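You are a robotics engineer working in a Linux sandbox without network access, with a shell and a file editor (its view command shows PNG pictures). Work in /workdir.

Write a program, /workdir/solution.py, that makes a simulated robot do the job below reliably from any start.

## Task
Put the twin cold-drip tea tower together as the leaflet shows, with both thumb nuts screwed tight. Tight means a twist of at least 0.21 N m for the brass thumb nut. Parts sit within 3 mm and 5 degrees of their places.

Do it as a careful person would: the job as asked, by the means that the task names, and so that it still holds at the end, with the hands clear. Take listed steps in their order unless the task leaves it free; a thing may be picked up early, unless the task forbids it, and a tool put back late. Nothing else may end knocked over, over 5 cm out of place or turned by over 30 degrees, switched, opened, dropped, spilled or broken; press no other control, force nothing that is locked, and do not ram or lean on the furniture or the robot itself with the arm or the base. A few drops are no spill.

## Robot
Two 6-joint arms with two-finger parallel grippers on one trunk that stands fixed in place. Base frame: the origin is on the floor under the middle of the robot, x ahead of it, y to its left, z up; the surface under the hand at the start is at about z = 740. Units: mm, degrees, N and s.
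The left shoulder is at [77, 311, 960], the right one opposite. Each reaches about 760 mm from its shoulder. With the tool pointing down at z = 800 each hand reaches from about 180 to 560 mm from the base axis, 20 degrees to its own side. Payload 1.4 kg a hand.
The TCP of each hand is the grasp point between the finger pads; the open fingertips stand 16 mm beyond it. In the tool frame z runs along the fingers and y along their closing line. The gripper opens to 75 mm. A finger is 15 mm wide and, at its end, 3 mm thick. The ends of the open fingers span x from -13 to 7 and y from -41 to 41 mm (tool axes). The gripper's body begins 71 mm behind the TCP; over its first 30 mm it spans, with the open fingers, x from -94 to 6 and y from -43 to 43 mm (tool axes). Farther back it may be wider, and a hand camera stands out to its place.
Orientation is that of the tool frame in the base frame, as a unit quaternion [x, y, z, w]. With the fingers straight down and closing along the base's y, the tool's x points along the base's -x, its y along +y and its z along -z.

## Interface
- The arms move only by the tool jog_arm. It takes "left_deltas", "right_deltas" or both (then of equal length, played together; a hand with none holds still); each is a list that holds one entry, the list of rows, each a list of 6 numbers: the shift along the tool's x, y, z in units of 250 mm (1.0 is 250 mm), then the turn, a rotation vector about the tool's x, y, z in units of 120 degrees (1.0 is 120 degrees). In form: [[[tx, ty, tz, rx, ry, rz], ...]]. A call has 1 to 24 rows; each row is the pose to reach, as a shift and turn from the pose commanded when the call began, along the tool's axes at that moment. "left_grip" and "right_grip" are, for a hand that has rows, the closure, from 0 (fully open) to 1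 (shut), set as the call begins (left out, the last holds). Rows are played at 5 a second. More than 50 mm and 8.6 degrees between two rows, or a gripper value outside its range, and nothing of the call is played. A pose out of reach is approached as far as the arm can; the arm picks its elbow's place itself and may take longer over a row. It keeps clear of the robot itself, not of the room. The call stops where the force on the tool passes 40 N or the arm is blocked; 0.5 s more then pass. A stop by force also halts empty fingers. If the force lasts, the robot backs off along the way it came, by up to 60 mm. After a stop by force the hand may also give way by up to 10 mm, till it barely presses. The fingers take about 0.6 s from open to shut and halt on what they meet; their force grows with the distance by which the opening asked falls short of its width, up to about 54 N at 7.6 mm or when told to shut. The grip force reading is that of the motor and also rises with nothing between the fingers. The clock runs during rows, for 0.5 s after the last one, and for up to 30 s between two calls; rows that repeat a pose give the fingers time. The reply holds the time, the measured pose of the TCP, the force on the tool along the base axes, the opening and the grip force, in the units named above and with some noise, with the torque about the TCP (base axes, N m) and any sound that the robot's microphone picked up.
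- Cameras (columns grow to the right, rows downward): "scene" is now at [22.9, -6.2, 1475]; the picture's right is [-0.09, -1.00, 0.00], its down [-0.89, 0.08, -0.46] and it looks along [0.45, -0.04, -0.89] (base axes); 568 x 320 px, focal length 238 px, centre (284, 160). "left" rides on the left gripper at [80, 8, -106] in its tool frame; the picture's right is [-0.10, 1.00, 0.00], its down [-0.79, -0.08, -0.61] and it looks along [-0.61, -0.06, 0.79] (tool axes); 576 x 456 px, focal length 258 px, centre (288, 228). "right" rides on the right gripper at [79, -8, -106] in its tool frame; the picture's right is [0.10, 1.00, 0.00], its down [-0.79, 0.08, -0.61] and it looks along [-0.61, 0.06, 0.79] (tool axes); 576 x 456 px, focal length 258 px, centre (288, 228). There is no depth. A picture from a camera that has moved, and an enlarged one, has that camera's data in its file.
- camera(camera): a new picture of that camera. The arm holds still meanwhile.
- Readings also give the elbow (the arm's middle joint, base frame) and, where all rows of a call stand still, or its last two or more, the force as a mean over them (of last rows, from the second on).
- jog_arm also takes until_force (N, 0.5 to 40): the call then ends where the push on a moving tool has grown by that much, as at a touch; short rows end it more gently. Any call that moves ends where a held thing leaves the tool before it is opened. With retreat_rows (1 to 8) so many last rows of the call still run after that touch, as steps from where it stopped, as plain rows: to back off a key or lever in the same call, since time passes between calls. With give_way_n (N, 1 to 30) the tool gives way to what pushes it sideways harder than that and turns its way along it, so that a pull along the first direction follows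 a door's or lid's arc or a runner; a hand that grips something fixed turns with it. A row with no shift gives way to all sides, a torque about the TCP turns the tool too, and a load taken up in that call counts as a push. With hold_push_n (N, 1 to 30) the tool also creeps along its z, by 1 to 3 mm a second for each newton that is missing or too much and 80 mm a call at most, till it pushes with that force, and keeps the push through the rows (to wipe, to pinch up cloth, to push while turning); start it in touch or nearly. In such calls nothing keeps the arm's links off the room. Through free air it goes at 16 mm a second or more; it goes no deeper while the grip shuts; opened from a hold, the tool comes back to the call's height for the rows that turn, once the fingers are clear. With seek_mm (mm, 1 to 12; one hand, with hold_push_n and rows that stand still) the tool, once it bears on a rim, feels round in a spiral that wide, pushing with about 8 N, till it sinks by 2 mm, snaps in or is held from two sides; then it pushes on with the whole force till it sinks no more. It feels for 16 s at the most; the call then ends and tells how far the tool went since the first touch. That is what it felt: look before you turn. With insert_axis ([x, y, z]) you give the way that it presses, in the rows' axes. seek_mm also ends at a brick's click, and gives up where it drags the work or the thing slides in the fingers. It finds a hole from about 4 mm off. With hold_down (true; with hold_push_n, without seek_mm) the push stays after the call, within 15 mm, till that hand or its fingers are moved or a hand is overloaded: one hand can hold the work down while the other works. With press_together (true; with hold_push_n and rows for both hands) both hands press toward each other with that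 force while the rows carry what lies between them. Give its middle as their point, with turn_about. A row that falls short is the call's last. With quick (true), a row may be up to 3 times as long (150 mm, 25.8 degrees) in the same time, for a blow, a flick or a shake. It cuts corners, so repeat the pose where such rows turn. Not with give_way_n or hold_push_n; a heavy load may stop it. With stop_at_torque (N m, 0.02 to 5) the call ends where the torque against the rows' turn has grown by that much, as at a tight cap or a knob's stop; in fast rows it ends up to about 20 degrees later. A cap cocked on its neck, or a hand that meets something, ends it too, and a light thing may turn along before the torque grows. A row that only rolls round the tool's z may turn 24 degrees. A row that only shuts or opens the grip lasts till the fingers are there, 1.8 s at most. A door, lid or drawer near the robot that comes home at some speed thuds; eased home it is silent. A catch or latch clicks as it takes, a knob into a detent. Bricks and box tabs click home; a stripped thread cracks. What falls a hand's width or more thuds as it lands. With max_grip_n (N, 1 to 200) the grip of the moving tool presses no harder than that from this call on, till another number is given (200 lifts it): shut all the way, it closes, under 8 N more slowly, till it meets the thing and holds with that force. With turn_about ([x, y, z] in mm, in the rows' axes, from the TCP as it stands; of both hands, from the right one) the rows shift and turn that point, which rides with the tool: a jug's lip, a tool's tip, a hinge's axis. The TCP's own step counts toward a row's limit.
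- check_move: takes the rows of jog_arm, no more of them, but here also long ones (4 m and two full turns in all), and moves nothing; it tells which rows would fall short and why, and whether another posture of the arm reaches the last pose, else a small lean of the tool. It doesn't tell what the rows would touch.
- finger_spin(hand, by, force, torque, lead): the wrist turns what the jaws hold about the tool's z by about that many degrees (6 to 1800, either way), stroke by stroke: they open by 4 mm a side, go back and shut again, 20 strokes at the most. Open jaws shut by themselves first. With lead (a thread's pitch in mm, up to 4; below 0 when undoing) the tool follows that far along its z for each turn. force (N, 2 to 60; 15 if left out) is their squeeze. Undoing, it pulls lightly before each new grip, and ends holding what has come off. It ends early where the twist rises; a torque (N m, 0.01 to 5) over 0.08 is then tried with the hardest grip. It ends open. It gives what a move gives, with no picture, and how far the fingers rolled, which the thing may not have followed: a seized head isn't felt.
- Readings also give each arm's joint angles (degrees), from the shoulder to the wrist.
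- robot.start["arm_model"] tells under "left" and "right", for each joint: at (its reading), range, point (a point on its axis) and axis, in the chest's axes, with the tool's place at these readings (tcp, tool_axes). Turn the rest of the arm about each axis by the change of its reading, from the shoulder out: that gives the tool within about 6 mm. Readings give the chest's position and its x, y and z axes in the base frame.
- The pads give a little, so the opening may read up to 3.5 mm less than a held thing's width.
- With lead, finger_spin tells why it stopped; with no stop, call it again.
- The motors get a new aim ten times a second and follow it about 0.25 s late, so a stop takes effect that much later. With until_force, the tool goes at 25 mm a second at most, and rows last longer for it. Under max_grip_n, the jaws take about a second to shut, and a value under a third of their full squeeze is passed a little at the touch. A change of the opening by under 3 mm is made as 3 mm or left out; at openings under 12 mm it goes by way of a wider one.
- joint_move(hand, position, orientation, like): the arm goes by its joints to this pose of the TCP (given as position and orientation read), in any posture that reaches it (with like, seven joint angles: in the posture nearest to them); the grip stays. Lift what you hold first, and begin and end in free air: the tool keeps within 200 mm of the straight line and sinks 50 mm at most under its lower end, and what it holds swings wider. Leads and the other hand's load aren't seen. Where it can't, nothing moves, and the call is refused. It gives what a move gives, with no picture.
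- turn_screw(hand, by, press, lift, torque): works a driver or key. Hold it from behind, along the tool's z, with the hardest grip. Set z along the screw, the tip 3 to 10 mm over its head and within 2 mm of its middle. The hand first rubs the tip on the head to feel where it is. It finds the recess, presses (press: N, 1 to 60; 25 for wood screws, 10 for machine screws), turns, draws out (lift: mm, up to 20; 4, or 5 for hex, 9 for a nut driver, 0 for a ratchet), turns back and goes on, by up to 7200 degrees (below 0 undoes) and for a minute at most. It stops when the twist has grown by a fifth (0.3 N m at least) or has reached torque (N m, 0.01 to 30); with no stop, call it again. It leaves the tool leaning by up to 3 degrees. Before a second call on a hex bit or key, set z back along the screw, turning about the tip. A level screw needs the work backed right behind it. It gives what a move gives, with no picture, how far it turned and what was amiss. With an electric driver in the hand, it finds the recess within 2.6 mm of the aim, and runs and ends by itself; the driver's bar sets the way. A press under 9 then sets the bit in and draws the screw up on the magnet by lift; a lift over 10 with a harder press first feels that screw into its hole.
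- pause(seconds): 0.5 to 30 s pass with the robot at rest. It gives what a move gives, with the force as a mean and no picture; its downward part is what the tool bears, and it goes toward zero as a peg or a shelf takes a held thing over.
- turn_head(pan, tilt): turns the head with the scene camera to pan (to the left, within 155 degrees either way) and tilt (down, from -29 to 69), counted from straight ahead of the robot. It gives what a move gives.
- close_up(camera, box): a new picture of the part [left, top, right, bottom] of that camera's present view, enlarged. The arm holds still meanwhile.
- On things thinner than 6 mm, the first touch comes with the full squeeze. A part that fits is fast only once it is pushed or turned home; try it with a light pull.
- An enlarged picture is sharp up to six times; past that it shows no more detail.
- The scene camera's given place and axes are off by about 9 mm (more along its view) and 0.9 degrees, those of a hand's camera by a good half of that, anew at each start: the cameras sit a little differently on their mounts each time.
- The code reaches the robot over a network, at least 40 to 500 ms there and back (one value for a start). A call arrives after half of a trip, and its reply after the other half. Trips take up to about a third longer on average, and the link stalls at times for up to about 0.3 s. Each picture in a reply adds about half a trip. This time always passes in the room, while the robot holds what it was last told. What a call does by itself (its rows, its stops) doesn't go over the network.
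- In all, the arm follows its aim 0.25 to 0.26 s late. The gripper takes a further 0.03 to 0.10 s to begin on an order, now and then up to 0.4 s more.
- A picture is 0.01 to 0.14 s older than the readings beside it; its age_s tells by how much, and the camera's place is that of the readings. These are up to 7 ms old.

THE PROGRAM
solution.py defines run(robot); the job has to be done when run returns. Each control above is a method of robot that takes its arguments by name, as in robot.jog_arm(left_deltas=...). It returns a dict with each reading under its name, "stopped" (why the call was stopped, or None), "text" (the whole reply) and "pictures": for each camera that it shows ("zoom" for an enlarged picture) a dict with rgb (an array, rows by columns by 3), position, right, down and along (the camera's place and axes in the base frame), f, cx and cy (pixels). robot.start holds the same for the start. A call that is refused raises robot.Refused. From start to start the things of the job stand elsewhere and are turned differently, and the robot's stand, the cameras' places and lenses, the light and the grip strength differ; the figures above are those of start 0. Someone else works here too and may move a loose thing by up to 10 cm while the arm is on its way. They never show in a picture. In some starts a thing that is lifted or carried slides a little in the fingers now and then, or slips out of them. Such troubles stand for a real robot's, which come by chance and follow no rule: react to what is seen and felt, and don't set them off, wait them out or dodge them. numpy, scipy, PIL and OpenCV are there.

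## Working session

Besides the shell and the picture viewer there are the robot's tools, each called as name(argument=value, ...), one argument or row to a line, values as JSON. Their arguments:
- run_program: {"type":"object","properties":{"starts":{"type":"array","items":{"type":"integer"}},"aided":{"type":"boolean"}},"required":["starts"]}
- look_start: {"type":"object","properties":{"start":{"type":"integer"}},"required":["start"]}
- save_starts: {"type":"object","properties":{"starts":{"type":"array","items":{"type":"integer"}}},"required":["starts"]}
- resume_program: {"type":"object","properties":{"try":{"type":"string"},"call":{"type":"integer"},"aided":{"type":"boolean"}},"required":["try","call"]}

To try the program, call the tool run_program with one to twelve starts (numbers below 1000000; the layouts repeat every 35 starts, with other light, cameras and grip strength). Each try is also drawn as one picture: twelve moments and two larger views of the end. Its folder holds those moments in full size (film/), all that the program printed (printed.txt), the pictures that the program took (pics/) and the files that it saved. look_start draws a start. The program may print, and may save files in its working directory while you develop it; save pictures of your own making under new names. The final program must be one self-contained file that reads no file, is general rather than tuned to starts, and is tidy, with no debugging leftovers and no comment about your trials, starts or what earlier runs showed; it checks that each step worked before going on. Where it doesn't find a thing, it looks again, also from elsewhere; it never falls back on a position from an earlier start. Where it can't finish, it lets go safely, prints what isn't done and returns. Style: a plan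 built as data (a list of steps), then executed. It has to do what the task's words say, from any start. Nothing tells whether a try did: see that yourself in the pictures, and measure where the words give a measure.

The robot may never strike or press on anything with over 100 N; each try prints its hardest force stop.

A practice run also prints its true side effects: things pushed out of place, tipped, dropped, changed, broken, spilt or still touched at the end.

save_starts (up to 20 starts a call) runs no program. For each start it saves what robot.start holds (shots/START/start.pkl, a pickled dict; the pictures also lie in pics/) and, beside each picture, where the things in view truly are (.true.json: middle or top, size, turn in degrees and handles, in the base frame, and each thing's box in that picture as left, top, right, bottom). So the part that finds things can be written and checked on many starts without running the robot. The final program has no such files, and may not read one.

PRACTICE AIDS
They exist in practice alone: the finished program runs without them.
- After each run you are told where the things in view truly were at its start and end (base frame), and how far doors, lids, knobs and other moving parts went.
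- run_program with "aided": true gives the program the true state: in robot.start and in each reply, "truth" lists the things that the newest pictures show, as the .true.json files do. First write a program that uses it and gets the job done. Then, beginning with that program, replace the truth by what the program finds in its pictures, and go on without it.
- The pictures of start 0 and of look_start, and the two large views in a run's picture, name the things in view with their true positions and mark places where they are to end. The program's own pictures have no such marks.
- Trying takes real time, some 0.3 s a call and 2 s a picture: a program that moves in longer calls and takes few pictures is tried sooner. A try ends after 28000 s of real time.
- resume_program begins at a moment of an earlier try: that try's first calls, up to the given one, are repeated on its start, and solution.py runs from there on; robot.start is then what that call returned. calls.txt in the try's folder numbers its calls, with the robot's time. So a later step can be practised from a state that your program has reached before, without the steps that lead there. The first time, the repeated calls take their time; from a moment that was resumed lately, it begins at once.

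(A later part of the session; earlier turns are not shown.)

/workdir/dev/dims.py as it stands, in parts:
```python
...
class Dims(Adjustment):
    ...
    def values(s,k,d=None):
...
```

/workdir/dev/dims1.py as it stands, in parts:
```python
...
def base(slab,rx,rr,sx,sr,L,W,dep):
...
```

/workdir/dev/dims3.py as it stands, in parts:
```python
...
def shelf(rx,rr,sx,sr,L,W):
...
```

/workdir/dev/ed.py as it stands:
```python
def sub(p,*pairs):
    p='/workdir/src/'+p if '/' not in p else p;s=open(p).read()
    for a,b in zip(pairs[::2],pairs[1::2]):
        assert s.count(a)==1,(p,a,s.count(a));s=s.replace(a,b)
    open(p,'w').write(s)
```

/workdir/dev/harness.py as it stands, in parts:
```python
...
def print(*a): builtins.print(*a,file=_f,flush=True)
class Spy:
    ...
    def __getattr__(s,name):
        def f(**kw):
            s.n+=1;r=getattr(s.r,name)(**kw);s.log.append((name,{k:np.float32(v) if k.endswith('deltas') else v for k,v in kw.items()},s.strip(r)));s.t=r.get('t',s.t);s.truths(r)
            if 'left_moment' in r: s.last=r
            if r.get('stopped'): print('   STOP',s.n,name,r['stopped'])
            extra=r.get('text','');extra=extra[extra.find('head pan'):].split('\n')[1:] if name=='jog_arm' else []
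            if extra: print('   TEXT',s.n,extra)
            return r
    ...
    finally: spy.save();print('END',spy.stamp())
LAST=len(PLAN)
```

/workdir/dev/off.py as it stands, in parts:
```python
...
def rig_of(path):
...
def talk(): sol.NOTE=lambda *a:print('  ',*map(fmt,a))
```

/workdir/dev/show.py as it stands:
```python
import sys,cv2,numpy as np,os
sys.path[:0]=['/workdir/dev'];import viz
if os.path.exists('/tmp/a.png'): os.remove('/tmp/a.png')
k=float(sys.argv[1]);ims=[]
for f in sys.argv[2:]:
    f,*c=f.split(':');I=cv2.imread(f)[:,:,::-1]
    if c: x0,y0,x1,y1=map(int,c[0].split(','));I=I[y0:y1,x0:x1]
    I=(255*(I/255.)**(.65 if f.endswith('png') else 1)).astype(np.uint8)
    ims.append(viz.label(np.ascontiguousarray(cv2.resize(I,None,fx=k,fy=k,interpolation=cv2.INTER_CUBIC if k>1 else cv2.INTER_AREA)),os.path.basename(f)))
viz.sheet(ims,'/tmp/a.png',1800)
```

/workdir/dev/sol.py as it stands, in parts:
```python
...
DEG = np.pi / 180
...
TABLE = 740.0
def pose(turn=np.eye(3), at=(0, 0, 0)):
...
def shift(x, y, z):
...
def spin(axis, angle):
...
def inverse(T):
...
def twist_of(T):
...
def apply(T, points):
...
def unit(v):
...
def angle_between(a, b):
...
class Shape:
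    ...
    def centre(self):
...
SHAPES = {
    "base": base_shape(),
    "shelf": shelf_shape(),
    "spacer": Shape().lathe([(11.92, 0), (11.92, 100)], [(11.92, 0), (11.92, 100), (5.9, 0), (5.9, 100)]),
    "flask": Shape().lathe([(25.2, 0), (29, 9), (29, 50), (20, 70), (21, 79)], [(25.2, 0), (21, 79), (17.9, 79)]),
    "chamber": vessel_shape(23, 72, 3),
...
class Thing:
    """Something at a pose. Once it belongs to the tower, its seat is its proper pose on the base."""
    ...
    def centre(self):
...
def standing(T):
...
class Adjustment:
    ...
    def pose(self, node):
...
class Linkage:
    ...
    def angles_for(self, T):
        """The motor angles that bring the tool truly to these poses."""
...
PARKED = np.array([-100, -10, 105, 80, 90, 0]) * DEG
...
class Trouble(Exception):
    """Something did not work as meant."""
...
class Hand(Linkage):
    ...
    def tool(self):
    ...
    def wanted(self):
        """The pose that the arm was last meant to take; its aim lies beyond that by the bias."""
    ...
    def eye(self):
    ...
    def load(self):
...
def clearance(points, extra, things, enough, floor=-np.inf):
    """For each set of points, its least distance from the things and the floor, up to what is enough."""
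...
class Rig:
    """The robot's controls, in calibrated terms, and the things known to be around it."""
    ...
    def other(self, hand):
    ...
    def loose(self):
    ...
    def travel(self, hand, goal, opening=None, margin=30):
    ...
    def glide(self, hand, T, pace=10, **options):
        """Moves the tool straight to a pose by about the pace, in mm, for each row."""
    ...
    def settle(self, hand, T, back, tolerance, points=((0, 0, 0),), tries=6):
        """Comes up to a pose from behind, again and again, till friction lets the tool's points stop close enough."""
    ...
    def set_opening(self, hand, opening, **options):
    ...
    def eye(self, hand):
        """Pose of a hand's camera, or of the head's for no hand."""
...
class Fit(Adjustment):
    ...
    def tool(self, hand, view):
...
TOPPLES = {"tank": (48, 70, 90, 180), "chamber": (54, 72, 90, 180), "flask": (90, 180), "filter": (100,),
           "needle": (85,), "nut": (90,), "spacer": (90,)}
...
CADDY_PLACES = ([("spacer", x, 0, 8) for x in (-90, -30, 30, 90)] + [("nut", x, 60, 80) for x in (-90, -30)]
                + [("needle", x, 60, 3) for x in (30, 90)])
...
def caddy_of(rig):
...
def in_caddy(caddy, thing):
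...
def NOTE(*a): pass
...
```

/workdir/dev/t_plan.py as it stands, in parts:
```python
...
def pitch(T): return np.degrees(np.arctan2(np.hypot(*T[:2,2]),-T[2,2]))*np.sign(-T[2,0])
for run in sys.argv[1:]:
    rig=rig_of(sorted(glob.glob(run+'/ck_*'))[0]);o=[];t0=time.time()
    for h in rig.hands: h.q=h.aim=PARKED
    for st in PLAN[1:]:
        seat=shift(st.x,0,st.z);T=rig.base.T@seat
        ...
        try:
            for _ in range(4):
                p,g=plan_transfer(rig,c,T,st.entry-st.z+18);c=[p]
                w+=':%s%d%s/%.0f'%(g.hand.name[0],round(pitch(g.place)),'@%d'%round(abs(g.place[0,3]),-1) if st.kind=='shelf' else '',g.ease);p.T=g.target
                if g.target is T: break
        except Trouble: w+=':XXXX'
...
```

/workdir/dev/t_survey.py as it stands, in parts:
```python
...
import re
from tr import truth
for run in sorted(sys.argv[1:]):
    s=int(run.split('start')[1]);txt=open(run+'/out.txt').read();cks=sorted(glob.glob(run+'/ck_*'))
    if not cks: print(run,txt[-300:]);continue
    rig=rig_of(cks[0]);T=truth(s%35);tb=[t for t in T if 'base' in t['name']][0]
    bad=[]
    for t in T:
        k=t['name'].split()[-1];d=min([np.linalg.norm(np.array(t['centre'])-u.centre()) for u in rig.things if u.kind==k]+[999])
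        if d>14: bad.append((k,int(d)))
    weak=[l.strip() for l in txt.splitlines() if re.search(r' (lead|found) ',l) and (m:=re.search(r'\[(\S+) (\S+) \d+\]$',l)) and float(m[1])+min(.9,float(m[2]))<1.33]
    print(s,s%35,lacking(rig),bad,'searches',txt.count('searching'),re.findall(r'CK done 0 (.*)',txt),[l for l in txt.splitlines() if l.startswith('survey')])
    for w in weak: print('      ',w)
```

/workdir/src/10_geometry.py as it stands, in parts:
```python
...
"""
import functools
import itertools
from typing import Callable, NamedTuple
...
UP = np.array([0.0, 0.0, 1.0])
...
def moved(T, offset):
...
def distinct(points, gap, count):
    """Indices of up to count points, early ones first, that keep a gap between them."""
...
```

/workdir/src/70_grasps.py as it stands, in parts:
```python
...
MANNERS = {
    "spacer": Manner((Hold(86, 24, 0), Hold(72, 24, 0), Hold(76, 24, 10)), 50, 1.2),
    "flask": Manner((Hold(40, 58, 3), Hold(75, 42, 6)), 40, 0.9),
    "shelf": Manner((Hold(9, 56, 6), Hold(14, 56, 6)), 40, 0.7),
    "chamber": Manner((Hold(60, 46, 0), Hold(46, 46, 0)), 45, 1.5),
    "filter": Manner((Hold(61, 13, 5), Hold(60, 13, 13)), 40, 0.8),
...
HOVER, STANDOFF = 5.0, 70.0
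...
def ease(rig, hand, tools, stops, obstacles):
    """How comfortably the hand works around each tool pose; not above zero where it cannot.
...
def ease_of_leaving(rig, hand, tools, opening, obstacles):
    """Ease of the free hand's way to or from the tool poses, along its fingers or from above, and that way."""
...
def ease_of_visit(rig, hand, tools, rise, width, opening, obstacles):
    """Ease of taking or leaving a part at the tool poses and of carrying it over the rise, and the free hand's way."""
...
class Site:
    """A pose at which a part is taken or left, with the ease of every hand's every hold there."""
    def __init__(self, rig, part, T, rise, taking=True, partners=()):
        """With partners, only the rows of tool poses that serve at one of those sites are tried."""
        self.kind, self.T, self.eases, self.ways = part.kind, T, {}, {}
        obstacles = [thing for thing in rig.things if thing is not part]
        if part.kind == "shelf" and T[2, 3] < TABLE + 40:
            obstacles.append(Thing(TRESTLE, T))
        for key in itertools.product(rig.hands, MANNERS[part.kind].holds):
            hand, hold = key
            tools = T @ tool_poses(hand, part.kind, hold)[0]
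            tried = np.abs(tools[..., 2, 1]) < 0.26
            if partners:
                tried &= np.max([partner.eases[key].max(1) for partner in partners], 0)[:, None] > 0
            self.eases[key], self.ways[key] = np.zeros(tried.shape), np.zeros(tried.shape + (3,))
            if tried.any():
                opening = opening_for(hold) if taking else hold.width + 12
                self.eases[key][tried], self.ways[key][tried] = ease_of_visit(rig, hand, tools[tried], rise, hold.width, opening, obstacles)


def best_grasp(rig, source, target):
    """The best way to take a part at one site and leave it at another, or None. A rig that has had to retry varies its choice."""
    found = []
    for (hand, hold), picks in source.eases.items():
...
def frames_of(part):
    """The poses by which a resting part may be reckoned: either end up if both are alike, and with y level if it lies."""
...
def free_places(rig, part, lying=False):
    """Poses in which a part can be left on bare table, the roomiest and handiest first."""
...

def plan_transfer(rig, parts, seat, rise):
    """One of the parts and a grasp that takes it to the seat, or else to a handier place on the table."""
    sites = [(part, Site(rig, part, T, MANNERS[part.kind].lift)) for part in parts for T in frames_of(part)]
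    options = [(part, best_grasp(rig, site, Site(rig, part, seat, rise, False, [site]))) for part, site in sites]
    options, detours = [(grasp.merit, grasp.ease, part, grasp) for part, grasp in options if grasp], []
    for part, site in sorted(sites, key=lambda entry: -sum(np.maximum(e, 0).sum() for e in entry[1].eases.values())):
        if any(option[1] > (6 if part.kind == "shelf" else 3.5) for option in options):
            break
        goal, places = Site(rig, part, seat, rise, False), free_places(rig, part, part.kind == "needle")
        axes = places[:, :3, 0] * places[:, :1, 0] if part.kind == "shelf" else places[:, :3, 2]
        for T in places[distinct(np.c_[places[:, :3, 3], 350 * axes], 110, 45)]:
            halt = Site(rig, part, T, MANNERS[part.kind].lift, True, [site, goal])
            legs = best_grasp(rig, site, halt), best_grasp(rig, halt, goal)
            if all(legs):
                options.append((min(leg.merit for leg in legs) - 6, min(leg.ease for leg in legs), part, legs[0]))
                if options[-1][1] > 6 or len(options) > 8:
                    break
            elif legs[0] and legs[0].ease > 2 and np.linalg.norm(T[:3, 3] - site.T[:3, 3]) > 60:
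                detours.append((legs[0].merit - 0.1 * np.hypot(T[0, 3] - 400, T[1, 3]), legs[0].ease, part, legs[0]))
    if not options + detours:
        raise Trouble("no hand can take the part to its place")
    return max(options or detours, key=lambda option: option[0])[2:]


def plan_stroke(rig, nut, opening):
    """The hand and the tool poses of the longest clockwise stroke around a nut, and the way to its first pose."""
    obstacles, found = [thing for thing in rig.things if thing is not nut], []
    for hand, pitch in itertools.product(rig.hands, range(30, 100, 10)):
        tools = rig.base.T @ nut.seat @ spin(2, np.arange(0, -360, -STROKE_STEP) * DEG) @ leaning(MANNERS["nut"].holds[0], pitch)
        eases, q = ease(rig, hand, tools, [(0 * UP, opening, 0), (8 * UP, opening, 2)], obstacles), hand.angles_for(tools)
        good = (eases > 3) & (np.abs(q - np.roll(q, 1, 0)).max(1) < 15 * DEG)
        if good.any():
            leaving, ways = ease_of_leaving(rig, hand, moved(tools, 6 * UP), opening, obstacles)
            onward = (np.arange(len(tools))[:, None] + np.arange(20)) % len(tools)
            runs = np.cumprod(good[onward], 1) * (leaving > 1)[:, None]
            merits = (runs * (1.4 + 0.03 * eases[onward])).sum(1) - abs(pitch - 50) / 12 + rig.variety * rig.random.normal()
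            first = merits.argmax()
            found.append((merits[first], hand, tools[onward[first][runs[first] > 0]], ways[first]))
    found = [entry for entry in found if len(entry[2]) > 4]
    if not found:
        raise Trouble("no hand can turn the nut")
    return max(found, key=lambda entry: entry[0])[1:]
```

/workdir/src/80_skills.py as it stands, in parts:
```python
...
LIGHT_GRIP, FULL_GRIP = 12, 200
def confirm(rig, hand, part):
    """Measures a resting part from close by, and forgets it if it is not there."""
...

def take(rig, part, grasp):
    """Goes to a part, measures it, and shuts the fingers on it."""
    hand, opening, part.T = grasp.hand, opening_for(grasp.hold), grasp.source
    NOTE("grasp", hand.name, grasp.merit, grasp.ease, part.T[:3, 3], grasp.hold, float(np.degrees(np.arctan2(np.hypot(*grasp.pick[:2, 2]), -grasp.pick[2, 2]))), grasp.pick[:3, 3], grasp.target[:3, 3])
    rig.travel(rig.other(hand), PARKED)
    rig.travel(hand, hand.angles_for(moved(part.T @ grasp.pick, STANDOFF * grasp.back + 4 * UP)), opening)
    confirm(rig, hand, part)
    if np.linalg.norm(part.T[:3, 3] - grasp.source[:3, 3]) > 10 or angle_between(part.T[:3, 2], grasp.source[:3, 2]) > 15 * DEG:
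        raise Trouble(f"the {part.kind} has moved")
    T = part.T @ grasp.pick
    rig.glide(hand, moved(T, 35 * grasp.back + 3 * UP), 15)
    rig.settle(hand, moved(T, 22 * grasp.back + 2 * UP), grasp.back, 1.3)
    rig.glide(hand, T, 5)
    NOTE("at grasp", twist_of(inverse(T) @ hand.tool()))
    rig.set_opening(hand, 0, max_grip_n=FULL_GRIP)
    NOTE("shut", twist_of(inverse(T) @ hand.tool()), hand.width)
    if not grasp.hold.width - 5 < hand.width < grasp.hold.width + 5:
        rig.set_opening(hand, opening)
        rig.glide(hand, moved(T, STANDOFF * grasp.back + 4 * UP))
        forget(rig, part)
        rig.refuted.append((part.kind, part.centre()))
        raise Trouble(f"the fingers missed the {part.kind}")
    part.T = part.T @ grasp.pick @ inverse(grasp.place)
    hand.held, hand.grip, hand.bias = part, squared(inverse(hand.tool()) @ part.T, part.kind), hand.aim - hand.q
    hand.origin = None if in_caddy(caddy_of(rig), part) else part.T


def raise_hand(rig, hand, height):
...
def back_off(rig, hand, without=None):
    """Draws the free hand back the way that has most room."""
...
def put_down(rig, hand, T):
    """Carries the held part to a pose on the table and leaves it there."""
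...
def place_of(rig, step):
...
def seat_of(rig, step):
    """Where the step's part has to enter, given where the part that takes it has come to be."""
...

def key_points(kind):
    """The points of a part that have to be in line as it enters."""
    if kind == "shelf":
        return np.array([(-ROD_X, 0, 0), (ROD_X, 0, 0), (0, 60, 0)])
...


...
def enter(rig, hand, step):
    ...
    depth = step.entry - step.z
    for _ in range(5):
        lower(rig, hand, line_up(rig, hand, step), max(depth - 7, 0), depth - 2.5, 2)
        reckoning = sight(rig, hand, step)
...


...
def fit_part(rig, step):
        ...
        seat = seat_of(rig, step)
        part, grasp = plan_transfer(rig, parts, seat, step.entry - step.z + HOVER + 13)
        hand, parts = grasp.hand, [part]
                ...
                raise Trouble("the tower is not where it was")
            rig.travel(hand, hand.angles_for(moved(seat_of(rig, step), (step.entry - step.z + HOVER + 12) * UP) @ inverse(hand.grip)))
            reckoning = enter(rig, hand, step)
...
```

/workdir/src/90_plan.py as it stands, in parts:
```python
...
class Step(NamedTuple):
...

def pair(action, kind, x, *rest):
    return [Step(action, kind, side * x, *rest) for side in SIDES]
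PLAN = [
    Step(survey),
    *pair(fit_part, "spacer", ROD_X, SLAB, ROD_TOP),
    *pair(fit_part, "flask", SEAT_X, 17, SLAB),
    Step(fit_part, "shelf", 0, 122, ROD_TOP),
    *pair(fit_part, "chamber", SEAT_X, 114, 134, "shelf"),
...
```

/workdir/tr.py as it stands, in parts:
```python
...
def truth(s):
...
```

```bash
cd /workdir; head -22 src/10_geometry.py; python3 - <<'E'
import sys;sys.path[:0]=['dev']
from ed import sub
s=open('src/70_grasps.py').read()
a=s.index('def plan_transfer');b=s.index('def plan_stroke')
s=s[:a]+'''class Option(NamedTuple):
    merit: float
    ease: float
    part: Thing
    grasp: Grasp


def halts(rig, part, site, goal):
    """Options for moving a part to a handier place on the table. Those that leave the goal out of reach have no ease."""
    options = []
    for lying in [False] * (part.kind != "needle") + [True] * (part.kind == "needle" or part.kind in TOPPLES and not standing(site.T)):
        places = free_places(rig, part, lying)
        axes = places[:, :3, 0] * places[:, :1, 0] if part.kind == "shelf" else places[:, :3, 2]
        for T in places[distinct(np.c_[places[:, :3, 3], 350 * axes], 110, 45)]:
            halt = Site(rig, part, T, MANNERS[part.kind].lift, True, [site, goal])
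            legs = best_grasp(rig, site, halt), best_grasp(rig, halt, goal)
            if all(legs):
                options.append(Option(min(leg.merit for leg in legs) - 6, min(leg.ease for leg in legs), part, legs[0]))
                if options[-1].ease > 6 or sum(option.ease > 0 for option in options) > 7:
                    return options
            elif legs[0] and legs[0].ease > 2 and np.linalg.norm(T[:3, 3] - site.T[:3, 3]) > 60:
                options.append(Option(legs[0].merit - 100 - 0.1 * np.hypot(T[0, 3] - 400, T[1, 3]), 0, part, legs[0]))
    return options


def plan_transfer(rig, parts, seat, rise):
    """The best option for taking one of the parts to the seat, or else to a handier place on the table."""
    sites = [(part, Site(rig, part, T, MANNERS[part.kind].lift)) for part in parts for T in frames_of(part)]
    grasps = [(part, best_grasp(rig, site, Site(rig, part, seat, rise, False, [site]))) for part, site in sites]
    options = [Option(grasp.merit, grasp.ease, part, grasp) for part, grasp in grasps if grasp]
    for part, site in sorted(sites, key=lambda entry: -entry[1].scope()):
        if site.scope() and all(option.ease <= (6 if part.kind == "shelf" else 3.5) for option in options):
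            options += halts(rig, part, site, Site(rig, part, seat, rise, False))
    if not options:
        raise Trouble("no hand can take the part to its place")
    return max(options, key=lambda option: option.merit)


'''+s[b:]
open('src/70_grasps.py','w').write(s)
sub('70_grasps.py','''ease_of_visit(rig, hand, tools[tried], rise, hold.width, opening, obstacles)
''','''ease_of_visit(rig, hand, tools[tried], rise, hold.width, opening, obstacles)

    def scope(self):
        """The sum of all eases."""
        return sum(np.maximum(eases, 0).sum() for eases in self.eases.values())
''')
sub('80_skills.py','part, grasp = plan_transfer(rig, parts, seat, step.entry - step.z + HOVER + 13)','*_, part, grasp = plan_transfer(rig, parts, seat, rise_of(step))',
'''def key_points(kind):''','''def rise_of(step):
    """How far over its seat a part is brought."""
    return step.entry - step.z + HOVER + 12


def key_points(kind):''','moved(seat_of(rig, step), (step.entry - step.z + HOVER + 12) * UP)','moved(seat_of(rig, step), rise_of(step) * UP)')
sub('90_plan.py','''def pair(action''','''def foreseen(rig, step, emptied):
    """A copy of the rig with the tower as it will be at a step. If emptied, the kinds of parts used up by then are gone."""
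    earlier, future = [s for s in PLAN[:PLAN.index(step)] if s.action is fit_part], copy.copy(rig)
    gone = {s.kind for s in earlier if emptied} - {step.kind}
    future.things = [t for t in rig.things if t.kind not in gone] + [Thing(SHAPES[s.kind], place_of(rig, s)) for s in earlier]
    return future


def bring_forward(rig, _):
    """Moves those parts to handier places that the tower would shut off as it grows."""
    last_steps = {step.kind: step for step in PLAN if step.action is fit_part}
    for part in [t for t in rig.loose() if t.kind in last_steps and np.linalg.norm(t.centre() - rig.base.centre()) < 320]:
        step, T, lift = last_steps[part.kind], frames_of(part)[0], MANNERS[part.kind].lift
        future = foreseen(rig, step, True)
        NOTE("scope", part.kind, part.centre(), Site(future, part, T, lift).scope())
        if not in_caddy(caddy_of(rig), part) and Site(future, part, T, lift).scope() < 40:
            goal = Site(future, part, place_of(rig, step), rise_of(step), False)
            options = [option for option in halts(foreseen(rig, step, False), part, Site(rig, part, T, lift), goal) if option.ease > 0]
            if options:
                grasp = max(options, key=lambda option: option.merit).grasp
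                take(rig, part, grasp)
                raise_hand(rig, grasp.hand, lift)
                put_down(rig, grasp.hand, grasp.target)


def pair(action''','''    Step(survey),
''','''    Step(survey),
    Step(bring_forward),
''')
sub('10_geometry.py','import functools\n','import copy\nimport functools\n')
E
python3 - <<'E'
s=open('/workdir/dev/t_plan.py').read()
s=s.replace("    for st in PLAN[1:]:","""    def tk(rig,p,g): o.append('EARLY %s %s:%s/%.0f->%s'%(p.kind,p.centre()[:2].astype(int),g.hand.name[0],g.ease,g.target[:2,3].astype(int)));p.T=g.target
    sol.take=tk;sol.raise_hand=sol.put_down=lambda *a:0;sol.NOTE=lambda *a:a[0]=='scope' and a[3]<300 and o.append('(%s %d)'%(a[1][:2],a[3]));bring_forward(rig,None)
    for st in PLAN[2:]:""").replace("p,g=plan_transfer(rig,c,T,st.entry-st.z+18)","*_,p,g=plan_transfer(rig,c,T,rise_of(st))").replace(";p.T=g.target\n                if",";p.T=g.target;w+='~'*(not standing(g.source))\n                if")
open('/workdir/dev/t_plan.py','w').write(s)
E
cat > dev/par.sh <<'E'
# par.sh script args... : runs the script on the args in two processes
export OPENBLAS_NUM_THREADS=1; s=$1; shift; printf '%s\n' "$@" | xargs -P2 -n1 python3 $s 2>&1
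E
python3 build.py; bash dev/par.sh dev/t_plan.py runs/028_start{106,108,110,115} runs/029_* | sort | sed 's/sp:[lr][0-9]*\/5 //g; s/nu:l80\/11 //g; s/ne:l80\/11 //g'
```

```text
"""Builds the twin cold-drip tea tower.

The program calibrates its cameras and arms against the things on the table, then works through
PLAN. Every part is found by fitting its outline to pictures, fetched along collision-checked
paths, seated while the cameras watch it, and checked before the next step begins.
Lengths are in mm; poses are 4 x 4 matrices in the base frame.
"""
import functools
import itertools
from typing import Callable, NamedTuple

import cv2
import numpy as np
from scipy.sparse.csgraph import dijkstra
from scipy.spatial import ConvexHull
from scipy.spatial.transform import Rotation

# ---------------------------------------------------------------------------- poses

DEG = np.pi / 180
UP = np.array([0.0, 0.0, 1.0])
TABLE = 740.0
028_start106 1 [471  55] -105 (ta 0) EARLY tank [606  53]:l/12->[ 270 -125] fl:r40/12 fl:r50/9 sh:r56@130/5 ch:r40/12 ch:r60/12 fi:l30/12 fi:l40/12 sh:r56@30/8 S:l50/122 S:r50/122 ta:l40/12 ta:r40/12 li:l50/5 li:r50/5 58s
028_start108 3 [250 -34] 101 fl:r0/12 fl:r40/12 sh:l36@60/7 ch:r10/12 ch:r90/10~:r70/7~ fi:r30/12 fi:none sh:l48@0/8 S:r50/129 S:r50/129 ta:l40/12 ta:r30/12 li:r-10/12:l50/5 li:none 78s
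028_start110 5 [388  25] 93 (ta 120) fl:l40/12 fl:r40/12 sh:l36@60/7 ch:l40/12 ch:r-40/4~ fi:l30/12 fi:r30/12 sh:l40@0/7 S:r50/129 S:l49/136 ta:r40/12 ta:r120/12~:r60/12~ li:r50/5 li:r50/5 67s
028_start115 10 [348 -93] -103 fl:r40/12 fl:r0/12 sh:l48@80/8 ch:r40/12 ch:r130/9~:l70/7~ fi:r30/12 fi:r30/12 sh:r52@0/8 S:l50/129 S:r50/129 ta:r30/12 ta:r40/12 li:r50/5 li:r50/5 74s
029_start117 12 [ 382 -120] 93 fl:r0/12 fl:r40/12 sh:r36@60/7 ch:r10/12 ch:r50/12 fi:r30/12 fi:r30/12 sh:l52@0/8 S:r40/136 S:l50/129 ta:r30/12 ta:r40/12 li:r50/5 li:r50/5 64s
029_start118 13 [317 -53] 141 (fi 169) fl:r0/12 fl:r0/12 sh:l36@60/7 ch:r50/12 ch:r10/12 fi:r30/12 fi:r-30/11 sh:XXXX nu:l80/10 S:r50/136 S:r49/136 ta:r40/12 ta:r-60/4~ li:r50/5 li:r50/5 61s
029_start119 14 [ 349 -139] -90 (fi 173) (fi 114) fl:r40/12 fl:r0/12 sh:r36@60/7 ch:r40/12 ch:r10/12 fi:r-30/10 fi:r10/9 sh:l52@0/8 S:l50/129 S:r40/136 ta:r30/12 ta:r40/12 li:r50/5 li:r40/5 66s
029_start120 15 [447 -87] 90 (ta 24) EARLY tank [607 -53]:l/12->[370 450] fl:l40/12 fl:r40/12 sh:r48@80/8 ch:r50/12 ch:r50/12 fi:r30/12 fi:r30/12 sh:l52@0/8 nu:l70/9 S:r49/129 S:l49/129 ta:r40/12 ta:l40/12 li:r50/5 li:r50/5 66s
029_start121 16 [354 -82] 96 (fi 193) fl:r0/12 fl:r40/12 sh:r36@60/7 ch:r10/12 ch:r50/12 fi:r30/12 fi:r-30/10 sh:XXXX S:r50/136 S:r50/129 ta:r30/12 ta:r30/12 li:r50/5 li:r50/5 63s
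029_start122 17 [461   7] 93 (fl 85) fl:l40/12 fl:r40/12 sh:l48@80/8 ch:r50/12 ch:r50/12 fi:r30/12 fi:r40/12 sh:r56@30/8 S:r49/122 S:l49/129 ta:r40/12 ta:l40/12 li:l50/5 li:r50/5 59s
029_start123 18 [421   4] -159 fl:r50/12 fl:r0/12 sh:r48@80/8 ch:r40/12 ch:l40/10 fi:r30/12 fi:l30/12 sh:r52@0/8 S:l50/108 S:r50/136 ta:l40/12 ta:r40/12 li:r50/5 li:l50/5 65s
029_start124 19 [432 -42] 155 fl:r40/12 fl:r50/12 sh:l48@80/8 ch:r40/12 ch:r20/12 fi:r30/12 fi:l70/11 sh:XXXX S:r50/108 S:l50/136 ta:r40/12 ta:r40/12 li:r50/5 li:r50/5 63s
029_start125 20 [494 -37] 162 fl:r40/12 fl:r50/12 sh:r48@80/8 ch:r50/12 ch:r90/8~ fi:r40/12 fi:r30/12 sh:l52@0/8 S:r50/79 S:r49/129 ta:r50/12 ta:r40/12 li:r50/5 li:r50/5 54s
029_start126 21 [330 -33] 91 (li 219) (fl 186) (fi 22) EARLY filter [179 -86]:r/12->[ 545 -400] fl:r0/12 fl:l0/12 sh:l36@60/7 ch:r10/12 ch:r40/12 fi:r30/12 fi:r30/12 sh:l52@0/8 nu:l70/9 S:r49/136 S:l49/136 ta:r30/12 ta:l30/12 li:r50/5 li:l40/4 69s
029_start127 22 [323  44] 91 (fi 49) fl:l40/12 fl:r40/12 sh:l36@60/7 ch:r10/12 ch:r40/12 fi:l30/12 fi:l10/8 sh:r48@0/8 S:r50/136 S:l40/136 ta:r30/12 ta:r40/12 li:l50/5 li:r50/5 55s
029_start128 23 [442  60] -162 (sh 0) fl:l40/12 fl:l50/12 sh:l36@60/7 ch:r40/12 ch:r20/11 fi:l30/12 fi:r30/12 sh:XXXX S:l49/100 S:l49/136 ta:r50/12 ta:r40/12 li:r50/5 li:r50/5 58s
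```

```bash
cd /workdir; cat src/40_arm.py | sed -n '1,111p'; python3 dev/show.py 0.5 runs/029_start118/v/*_map.jpg runs/029_start121/v/*_map.jpg  runs/029_start124/v/*_map.jpg runs/029_start128/v/*_map.jpg
```

```text
# ---------------------------------------------------------------------------- the arms

LIMITS = np.array([[-148, -88, 24, -88, 6, -118], [173, 118, 175, 88, 174, 118]]) * DEG
AXES = (2, 1, 1, 1, 2, 0)
STRAIGHT = np.array([0, 0, 90, 0, 90, 0]) * DEG
FLANGE = shift(166.3, 0, -44) @ spin(1, 90 * DEG)
MASSES = np.array([0, 1.47, 0.98, 0.47, 0.4, 0.7])
MASS_CENTRES = np.array([(0, 0, 0), (0, 0, 132), (122, 0, 54), (55, 0, 0), (35, 0, 0), (80, 0, 0)])
FLEX = np.array([0, 0.04, 0.08, 0.2, 0.5, 0]) * DEG
SLOP = np.array([0, 0.05, 0, 0.08, 0.05, 0]) * DEG
STIFFNESS = np.array([80, 80, 80, 10, 10, 10.0])
PLAY = np.array([0.115, 0, 0, 0, 0, 0]) * DEG


class Linkage:
    """Kinematics of one arm as its motors count, and the calibrated way from there to the true pose."""

    def __init__(self, side):
        self.links = pose(at=[(60, 300 * side, 960), (20, 0, 0), (0, 0, 264), (245, 0, 60), (74, 0, 0), (0, 0, 0)])
        self.side, self.signs = side, np.array([-side, 1, 1, 1, side, -side])
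        self.trunk, self.offsets, self.flex = np.eye(4), np.zeros(6), FLEX.copy()

    def steps(self, q):
        angles = (q - STRAIGHT) * self.signs
        return [self.links[j] @ spin(AXES[j], angles[..., j]) for j in range(6)]

    def frames(self, q):
        """Poses of the six links and the tool."""
        return np.stack(list(itertools.accumulate(self.steps(q) + [FLANGE], np.matmul)), -3)

    def forward(self, q):
        return self.frames(q)[..., 6, :, :]

    def backward(self, T):
        """Joint angles for tool poses; not a number where a pose is out of reach."""
        wrist = (T @ inverse(FLANGE))
        x, y, z = np.moveaxis(wrist[..., :3, 3] - self.links[0, :3, 3], -1, 0)
        azimuth = np.arctan2(y, x)
        M = spin(2, -azimuth) @ wrist
        pitch = np.arctan2(-M[..., 2, 0], M[..., 0, 0])
        yaw, roll = np.arcsin(np.clip(M[..., 1, 0], -1, 1)), np.arctan2(-M[..., 1, 2], M[..., 1, 1])
        out, up = np.hypot(x, y) - 20 - 74 * np.cos(pitch), z + 74 * np.sin(pitch)
        upper, fore, span = 264, np.hypot(245, 60), np.hypot(out, up)
        with np.errstate(invalid="ignore", divide="ignore"):
            shoulder = np.arctan2(out, up) - np.arccos((upper ** 2 + span ** 2 - fore ** 2) / (2 * upper * span))
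            elbow = np.pi + np.arctan2(60, 245) - np.arccos((upper ** 2 + fore ** 2 - span ** 2) / (2 * upper * fore))
        return np.stack([-self.side * azimuth, shoulder, elbow, pitch - shoulder - elbow + np.pi / 2,
                         np.pi / 2 + self.side * yaw, -self.side * roll], -1)

    def weight_torques(self, q):
        frames = self.frames(q)[..., :6, :3, :]
        centres = (frames @ np.c_[MASS_CENTRES, np.ones(6)][..., None])[..., 0]
        beyond = np.triu(np.ones((6, 6))) * MASSES
        levers = beyond @ centres - beyond.sum(1)[:, None] * frames[..., 3]
        axes = (frames[..., :3] @ np.eye(3)[list(AXES)][..., None])[..., 0] * self.signs[:, None]
        return (axes * np.cross(levers, -9.81e-3 * UP)).sum(-1)

    def strain(self, q, force, moment=(0, 0, 0)):
        """How far the joints have to be aimed beyond their angles for the tool to exert a force and a moment (N m)."""
        frames = self.frames(q)
        axes = (frames[..., :6, :3, :3] @ np.eye(3)[list(AXES)][..., None])[..., 0] * self.signs[:, None]
        levers = (frames[..., 6:, :3, 3] - frames[..., :6, :3, 3]) / 1000
        return (axes * (np.cross(levers, force) + moment)).sum(-1) / STIFFNESS

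    def true_angles(self, q, drift=0):
        torques = self.weight_torques(q)
        return q + self.offsets + self.flex * torques + SLOP * np.tanh(torques / 0.05) - PLAY * drift

    def true_frames(self, q, drift=0):
        return self.trunk @ self.frames(self.true_angles(q, drift))

    def angles_for(self, T):
        """The motor angles that bring the tool truly to these poses."""
        wanted = self.backward(inverse(self.trunk) @ T)
        return 2 * wanted - self.offsets - self.true_angles(wanted - self.offsets)


def leeway(q):
    """Degrees to the nearest joint limit; less where the wrist comes close to the shoulder's upright axis."""
    upper, fore, last = np.moveaxis(np.cumsum(q[..., 1:4], -1), -1, 0)
    out = 20 + 264 * np.sin(upper) + 245 * np.sin(fore) - 60 * np.cos(fore) + 74 * np.sin(last)
    return np.nan_to_num(np.minimum(np.minimum(q - LIMITS[0], LIMITS[1] - q).min(-1) / DEG, (out - 70) / 3), nan=-99)


def finger_shape(side):
    """A finger in the tool frame with the gripper shut. Sections are (z, least x, most x, thickness)."""
    sections = [(16, -9, 6, 3), (-10, -24, 5, 7), (-36, -53, 5, 16), (-54, -94, 5, 25), (-68, -94, 5, 25)]
    shape = Shape()
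    for pair in zip(sections, sections[1:]):
        shape.hull(np.array([(x, side * y, z) for z, x0, x1, thick in pair for x in (x0, x1) for y in (0, thick)], float))
    return shape


def hand_shape(side):
    """The gripper's body and motor, the camera's stalk and the camera."""
    shape = Shape().box((-94, 6), (-43, 43), (-90, -68)).box((-92, -16), (-29, 29), (-165, -90))
    shape.box((-16, 72), (-12, 12), (-130, -118))
    return shape.hull(np.array([(x, side * y, z) for x, z in ((80, -104), (99, -124), (84, -138), (64, -118)) for y in (-12, 22)], float))


LINK_SHAPES = {
    1: Shape().box((-40, 40), (-45, 45), (-30, 300)),
    2: Shape().box((-35, 270), (-42, 42), (20, 98)),
    3: Shape().box((-30, 105), (-35, 35), (-35, 75)),
    4: Shape().box((-35, 40), (-32, 32), (-32, 32)),
}
DECK = Thing(Shape().box((-200, 166), (-402, 402), (850, 892)), np.eye(4))
POSTS = Thing(Shape().box((-40, 40), (-40, 40), (890, 1440)).box((10, 110), (250, 350), (890, 1000))
              .box((10, 110), (-350, -250), (890, 1000)), np.eye(4))
```

View /tmp/a.png

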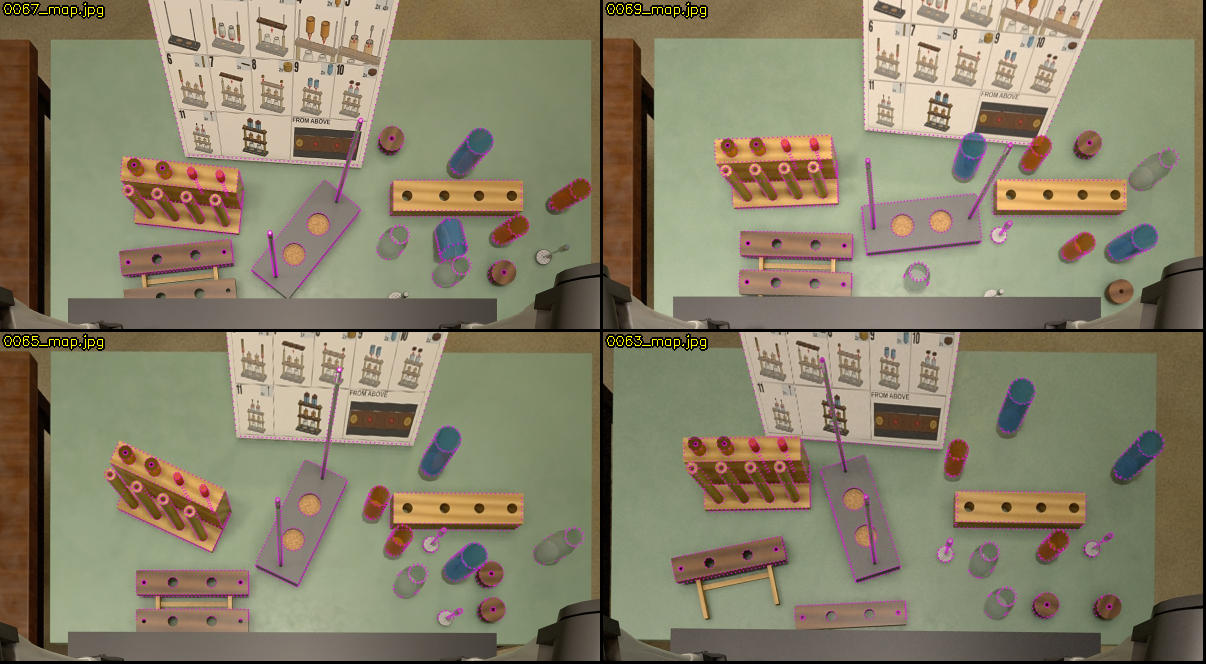

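```bash
cd /workdir; python3 - <<'E'
import sys;sys.path[:0]=['dev']
from ed import sub
sub('70_grasps.py','''def plan_stroke(''','''def plan_drag(rig, shelf):
    """A hand, its pose with the shut fingertips just behind a shelf, its way there, and the pull that draws the shelf out."""
    others, out = [thing for thing in rig.things if thing is not shelf], unit(shelf.T[:3, 1] * (1, 1, 0) * shelf.T[0, 1])
    skin, found = apply(shelf.T, shelf.shape.skin(15)), []
    gaps = clearance(skin + np.outer(range(10, 70, 10), out)[:, None], np.zeros(len(skin)), others, 20)
    pull = (12 + 10 * np.cumprod(gaps > 6).sum()) * out
    along, swing, lean, roll = np.array(list(itertools.product((-70, -35, 0, 35, 70), range(-60, 61, 20), (30, 40, 50), range(0, 360, 30)))).T
    tips = shelf.centre() + np.outer(along, shelf.T[:3, 0]) - 45 * out
    tools = moved(spin(2, swing * DEG) @ spin(1, np.pi + lean * DEG) @ spin(2, roll * DEG) @ shift(0, 0, -16), tips)
    for hand in rig.hands:
        eases, ways = ease_of_leaving(rig, hand, tools, 0, rig.things)
        eases = np.min([eases, ease(rig, hand, tools, [(0 * UP, 0, 0), (6 * UP, 0, 3)], rig.things),
                        ease(rig, hand, tools, [(pull / 2, 0, 0), (pull, 0, 0), (pull + 30 * UP, 0, 3)], others)], 0)
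        best = np.argmax(np.where(eases > 0, eases - np.abs(along) / 20 - np.abs(swing) / 40 + rig.variety * rig.random.normal(size=len(eases)), -99))
        NOTE("drag", hand.name, eases[best], along[best], swing[best], lean[best], roll[best], pull, int((eases > 0).sum()))
        found.append((eases[best], hand, tools[best], ways[best], pull))
    best = max(found, key=lambda entry: entry[0])
    if best[0] <= 0 or pull[0] < 25:
        raise Trouble("no hand can take the shelf or draw it out")
    return best[1:]


def plan_stroke(''','''    if not options:
        raise Trouble("no hand can take the part to its place")
    return max(options, key=lambda option: option.merit)''','''    return max(options, key=lambda option: option.merit, default=None)''',
'''or else to a handier place on the table."""
    sites''','''or else to a handier place on the table, or None."""
    sites''')
sub('80_skills.py','''        *_, part, grasp = plan_transfer(rig, parts, seat, rise_of(step))
        hand, parts = grasp.hand, [part]
''','''        option = plan_transfer(rig, parts, seat, rise_of(step))
        if not option:
            draw_out(rig, max(parts, key=lambda thing: thing.centre()[0]))
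            continue
        part, grasp, hand, parts = option.part, option.grasp, option.grasp.hand, [option.part]
''','for _ in range(4):\n        seat = seat_of','for _ in range(5):\n        seat = seat_of',
'''def take(rig, part, grasp):''','''def approach(rig, hand, part, T, back, opening):
    """Goes near a resting part, measures it, and comes from behind to a tool pose that is given in the part's frame."""
    believed = part.T
    rig.travel(rig.other(hand), PARKED)
    rig.travel(hand, hand.angles_for(moved(believed @ T, STANDOFF * back + 4 * UP)), opening)
    confirm(rig, hand, part)
    if np.linalg.norm(part.T[:3, 3] - believed[:3, 3]) > 10 or angle_between(part.T[:3, 2], believed[:3, 2]) > 15 * DEG:
        raise Trouble(f"the {part.kind} has moved")
    rig.glide(hand, moved(part.T @ T, 35 * back + 3 * UP), 15)
    rig.settle(hand, moved(part.T @ T, 22 * back + 2 * UP), back, 1.3)
    rig.glide(hand, part.T @ T, 5)
    NOTE("at grasp", twist_of(inverse(part.T @ T) @ hand.tool()))


def draw_out(rig, part):
    """Draws a shelf that lies too close to the robot's deck out into the open."""
    if part.kind != "shelf" or part.centre()[0] > 270:
        raise Trouble(f"no hand can take the {part.kind} to its place")
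    hand, T, back, pull = plan_drag(rig, part)
    approach(rig, hand, part, inverse(part.T) @ T, back, 0)
    hand.bias = np.zeros(6)
    rig.glide(hand, moved(hand.wanted(), pull), 4)
    part.T = moved(part.T, pull - 11 * unit(pull))
    rig.glide(hand, moved(hand.wanted(), 25 * UP - 4 * unit(pull)), 6)
    back_off(rig, hand)
    confirm(rig, hand, part)


def take(rig, part, grasp):''')
s=open('src/80_skills.py').read()
a=s.index('    rig.travel(rig.other(hand), PARKED)\n    rig.travel(hand, hand.angles_for(moved(part.T @ grasp.pick');b=s.index('    rig.set_opening(hand, 0, max_grip_n=FULL_GRIP)\n    NOTE("shut"')
s=s[:a]+'    approach(rig, hand, part, grasp.pick, grasp.back, opening)\n'+s[b:]
s=s.replace('NOTE("shut", twist_of(inverse(T) @','NOTE("shut", twist_of(inverse(part.T @ grasp.pick) @').replace('rig.glide(hand, moved(T, STANDOFF * grasp.back + 4 * UP))','rig.glide(hand, moved(part.T @ grasp.pick, STANDOFF * grasp.back + 4 * UP))')
open('src/80_skills.py','w').write(s)
s=open('/workdir/dev/t_plan.py').read()
s=s.replace("*_,p,g=plan_transfer(rig,c,T,rise_of(st));c=[p]","""op=plan_transfer(rig,c,T,rise_of(st))
                if not op:
                    if st.kind!='shelf': raise Trouble
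                    talk();p=c[0];h,_,_,pull=plan_drag(rig,p);p.T=moved(p.T,pull-11*unit(pull));w+=':DRAG';continue
                *_,p,g=op;c=[p]""")
open('/workdir/dev/t_plan.py','w').write(s)
E
python3 build.py; bash dev/par.sh dev/t_plan.py runs/029_start{118,121,124,128} | sed 's/sp:[lr][0-9]*\/5 //g; s/nu:l80\/11 //g; s/ne:l80\/11 //g'
```

```text
   drag left 2.36 0 20 50 120 [71.62 7.4 0] 2
   drag right -14.66 -70 -60 30 0 [71.62 7.4 0] 0
029_start118 13 [317 -53] 141 (fi 169) fl:r0/12 fl:r0/12 sh:l36@60/7 ch:r50/12 ch:r10/12 fi:r30/12 fi:r-30/11 sh:DRAG:l52@0/8 nu:l80/10 S:r50/136 S:r49/136 ta:r40/12 ta:r-60/4~ li:r50/5 li:r50/5 56s
   drag left 4.60 0 20 40 120 [71.98 -1.86 -0] 78
   drag right -13.82 -70 -60 30 0 [71.98 -1.86 -0] 0
029_start121 16 [354 -82] 96 (fi 193) fl:r0/12 fl:r40/12 sh:r36@60/7 ch:r10/12 ch:r50/12 fi:r30/12 fi:r-30/10 sh:DRAG:l52@0/8 S:r50/136 S:r50/129 ta:r30/12 ta:r30/12 li:r50/5 li:r50/5 63s
   drag left 4.75 0 0 40 90 [72 0.03 0] 34
   drag right -13.37 -70 -60 30 0 [72 0.03 0] 0
029_start124 19 [432 -42] 155 fl:r40/12 fl:r50/12 sh:l48@80/8 ch:r40/12 ch:r20/12 fi:r30/12 fi:l70/11 sh:DRAG:l52@0/8 S:r50/108 S:l50/136 ta:r40/12 ta:r40/12 li:r50/5 li:r50/5 67s
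   drag left 3.56 0 60 50 120 [51.94 2.41 0] 17
   drag right 2.26 0 0 30 270 [51.94 2.41 0] 1
029_start128 23 [442  60] -162 (sh 0) fl:l40/12 fl:l50/12 sh:l36@60/7 ch:r40/12 ch:r20/11 fi:l30/12 fi:r30/12 sh:DRAG:l56@30/8 S:l49/100 S:l49/136 ta:r50/12 ta:r40/12 li:r50/5 li:r50/5 65s
```

```bash
cd /workdir; python3 - <<'E'
import sys;sys.path[:0]=['dev']
from ed import sub
sub('70_grasps.py','(30, 40, 50), range(0, 360, 30))','(30, 40, 48, 56), range(0, 360, 20))')
s=open('/workdir/dev/t_plan.py').read()
s=s.replace("for run in sys.argv[1:]:\n    rig=rig_of(sorted(glob.glob(run+'/ck_*'))[0]);","""from tr import truth
def world(s):
    st=pickle.load(open(f'/workdir/shots/{s}/start.pkl','rb'))
    class R: start=st
    rig=Rig(R);out=[]
    for t in truth(s):
        k=t['name'].split()[-1]
        if k=='needle': continue
        if t['tilt']==0 or k=='shelf': out.append(Thing(SHAPES[k],shift(*t['centre'][:2],t['centre'][2]-t['size'][2]/2)@spin(2,t['yaw']*DEG),k))
        if t['tilt']: print(s,'TILTED',t['name'],t['centre'],t['tilt'])
    sp=[t for t in out if t.kind=='spacer'];C=pose(sp[0].T[:3,:3],np.mean([t.T[:3,3] for t in sp],0)-8*UP)
    out+=[Thing(SHAPES['caddy'],C,'caddy')]+[Thing(SHAPES[k],C@shift(*p),k) for k,*p in CADDY_PLACES if k!='spacer']
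    rig.things=out;rig.base=b=[t for t in out if t.kind=='base'][0];b.seat=np.eye(4);b.T=b.T@spin(2,np.pi*(b.T[0,0]>0))
    old=[Thing(t.shape,t.T) for t in out]
    class M: bare_around=lambda p:clearance((p*(1,1,0)+(TABLE+15)*UP).reshape(-1,1,3),np.zeros(1),old,60).reshape(p.shape[:-1])
    rig.map=M
    return rig
for run in sys.argv[1:]:
    if run.isdigit(): rig=world(int(run));run='     start'+run
    else: rig=rig_of(sorted(glob.glob(run+'/ck_*'))[0])
    """)
open('/workdir/dev/t_plan.py','w').write(s)
E
python3 build.py; bash dev/par.sh dev/t_plan.py 24 25 26 27 28 29 30 31 32 33 34 runs/029_start118 | sed 's/sp:[lr][0-9]*\/5 //g; s/nu:l80\/11 //g; s/ne:l80\/11 //g'
```

```text
24 TILTED blue water tank [572.0, -243.0, 771.0] 80
start24 24 [427 -39] 100 fl:l40/12 fl:r10/10 sh:l48@80/8 ch:l60/12 ch:r50/12 fi:r30/12 fi:r30/12 sh:l40@30/7 S:r49/129 S:l49/129 ta:r40/12 ta:none li:r50/5 li:none 51s
start25 25 [425 -28] -162 fl:l50/12 fl:r0/12 sh:r48@80/8 ch:r40/12 ch:r60/10 fi:r30/12 fi:r20/12 sh:r52@30/8 S:l50/93 S:r50/136 ta:r40/12 ta:none li:r50/5 li:none 56s
26 TILTED blue water tank [567.0, -228.0, 776.0] 61
start26 26 [462 -19] 100 fl:l60/12 fl:r50/8 sh:l48@60/2 ch:l50/12 ch:r50/12 fi:r30/12 fi:r30/12 sh:l-36@70/5:l52@0/8 S:r49/122 S:l49/129 ta:none ta:none li:r50/5 li:none 63s
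27 TILTED walnut shelf [241.0, 487.0, 756.0] 4
start27 27 [342 147] -170 fl:l40/12 fl:l70/12 sh:l36@60/7 ch:r40/12 ch:none fi:l30/12 fi:r30/12 sh:l48@0/8 S:l50/129 S:r50/122 ta:l30/12 ta:r40/12 li:l50/5 li:none 65s
start28 28 [483  33] -109 fl:l60/12 fl:l40/12 sh:r56@130/8 ch:r40/12 ch:r60/12 fi:l30/12 fi:r30/12 sh:r52@0/8 S:l50/122 S:r50/122 ta:r60/12 ta:l60/12 li:r50/12:l50/5 li:none ne:r80/11 67s
   drag left 5.27 0 0 30 280 [71.99 -1.26 0] 182
   drag right 4.30 0 -40 40 240 [71.99 -1.26 0] 23
start29 29 [341 -84] 179 (sh 0) fl:r40/12 fl:r0/12 sh:r36@60/7 ch:r40/12 ch:none fi:r30/12 fi:r30/12 sh:DRAG:r44@0/8 S:r50/122 S:l50/129 ta:r30/12 ta:r40/12 li:r50/5 li:none 81s
start30 30 [400 -40] 90 fl:l40/12 fl:r40/12 sh:l48@80/8 ch:r50/12 ch:r50/12 fi:r30/12 fi:r30/12 sh:l48@80/8 S:r59/136 S:l50/129 ta:l40/8 ta:none li:r50/5 li:none 56s
start31 31 [491  78] 91 fl:l40/12 fl:r40/12 sh:r56@130/8 ch:l50/12 ch:r50/12 fi:l30/12 fi:l30/12 sh:r56@30/8 S:r50/115 S:l50/122 ta:r50/12 ta:none li:l50/5 li:none 52s
start32 32 [465 -83] 92 (fi 8) EARLY filter [609 -97]:r/12->[ 470 -325] fl:l50/12 fl:none sh:l0@30/9:r48@80/8 ch:r50/12 ch:r40/12 fi:r30/12 fi:r30/12 sh:l0@0/9:l52@0/8 S:r50/136 S:l50/122 ta:r40/12 ta:l50/12 li:r50/5 li:none 60s
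33 TILTED walnut shelf [348.0, 325.0, 758.0] 5
start33 33 [361 -14] -173 fl:r0/12 fl:r0/12 sh:l36@60/7 ch:r40/12 ch:r10/12 fi:r30/12 fi:r20/12 sh:r44@0/8 S:l49/108 S:r40/136 ta:r40/12 ta:r40/12 li:r50/5 li:none 65s
start34 34 [346  34] 177 fl:r40/12 fl:r0/12 sh:l36@60/7 ch:r40/12 ch:r50/12 fi:r30/12 fi:r30/12 sh:l28@0/7 S:l49/115 S:r49/136 ta:r40/12 ta:none li:r50/5 li:none 61s
   drag left 1.78 -35 20 48 120 [71.62 7.4 0] 2
   drag right -14.66 -70 -60 30 0 [71.62 7.4 0] 0
029_start118 13 [317 -53] 141 (fi 169) fl:r0/12 fl:r0/12 sh:l36@60/7 ch:r50/12 ch:r10/12 fi:r30/12 fi:r-30/11 sh:DRAG:l52@0/8 nu:l80/10 S:r50/136 S:r49/136 ta:r40/12 ta:r-60/4~ li:r50/5 li:r50/5 65s
```

```bash
cd /workdir; python3 - <<'E'
s=open('dev/harness.py').read()
s=s.replace("            s.n+=1;r=getattr","            if time.time()-T0>BUDGET: raise RuntimeError('dev budget over')\n            s.n+=1;r=getattr").replace("LAST=len(PLAN)","LAST=len(PLAN);BUDGET=7000")
open('dev/harness.py','w').write(s)
E
python3 build.py; python3 dev/undef.py dev/clean.py | tail -3; python3 build.py dev/harness.py; df -h /workdir | tail -1
```

```text
unused gone in foreseen
never used: {'run'}
methods never used: ['doubt']
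/dev/vda        252G  3.4G   78G   5% /
```

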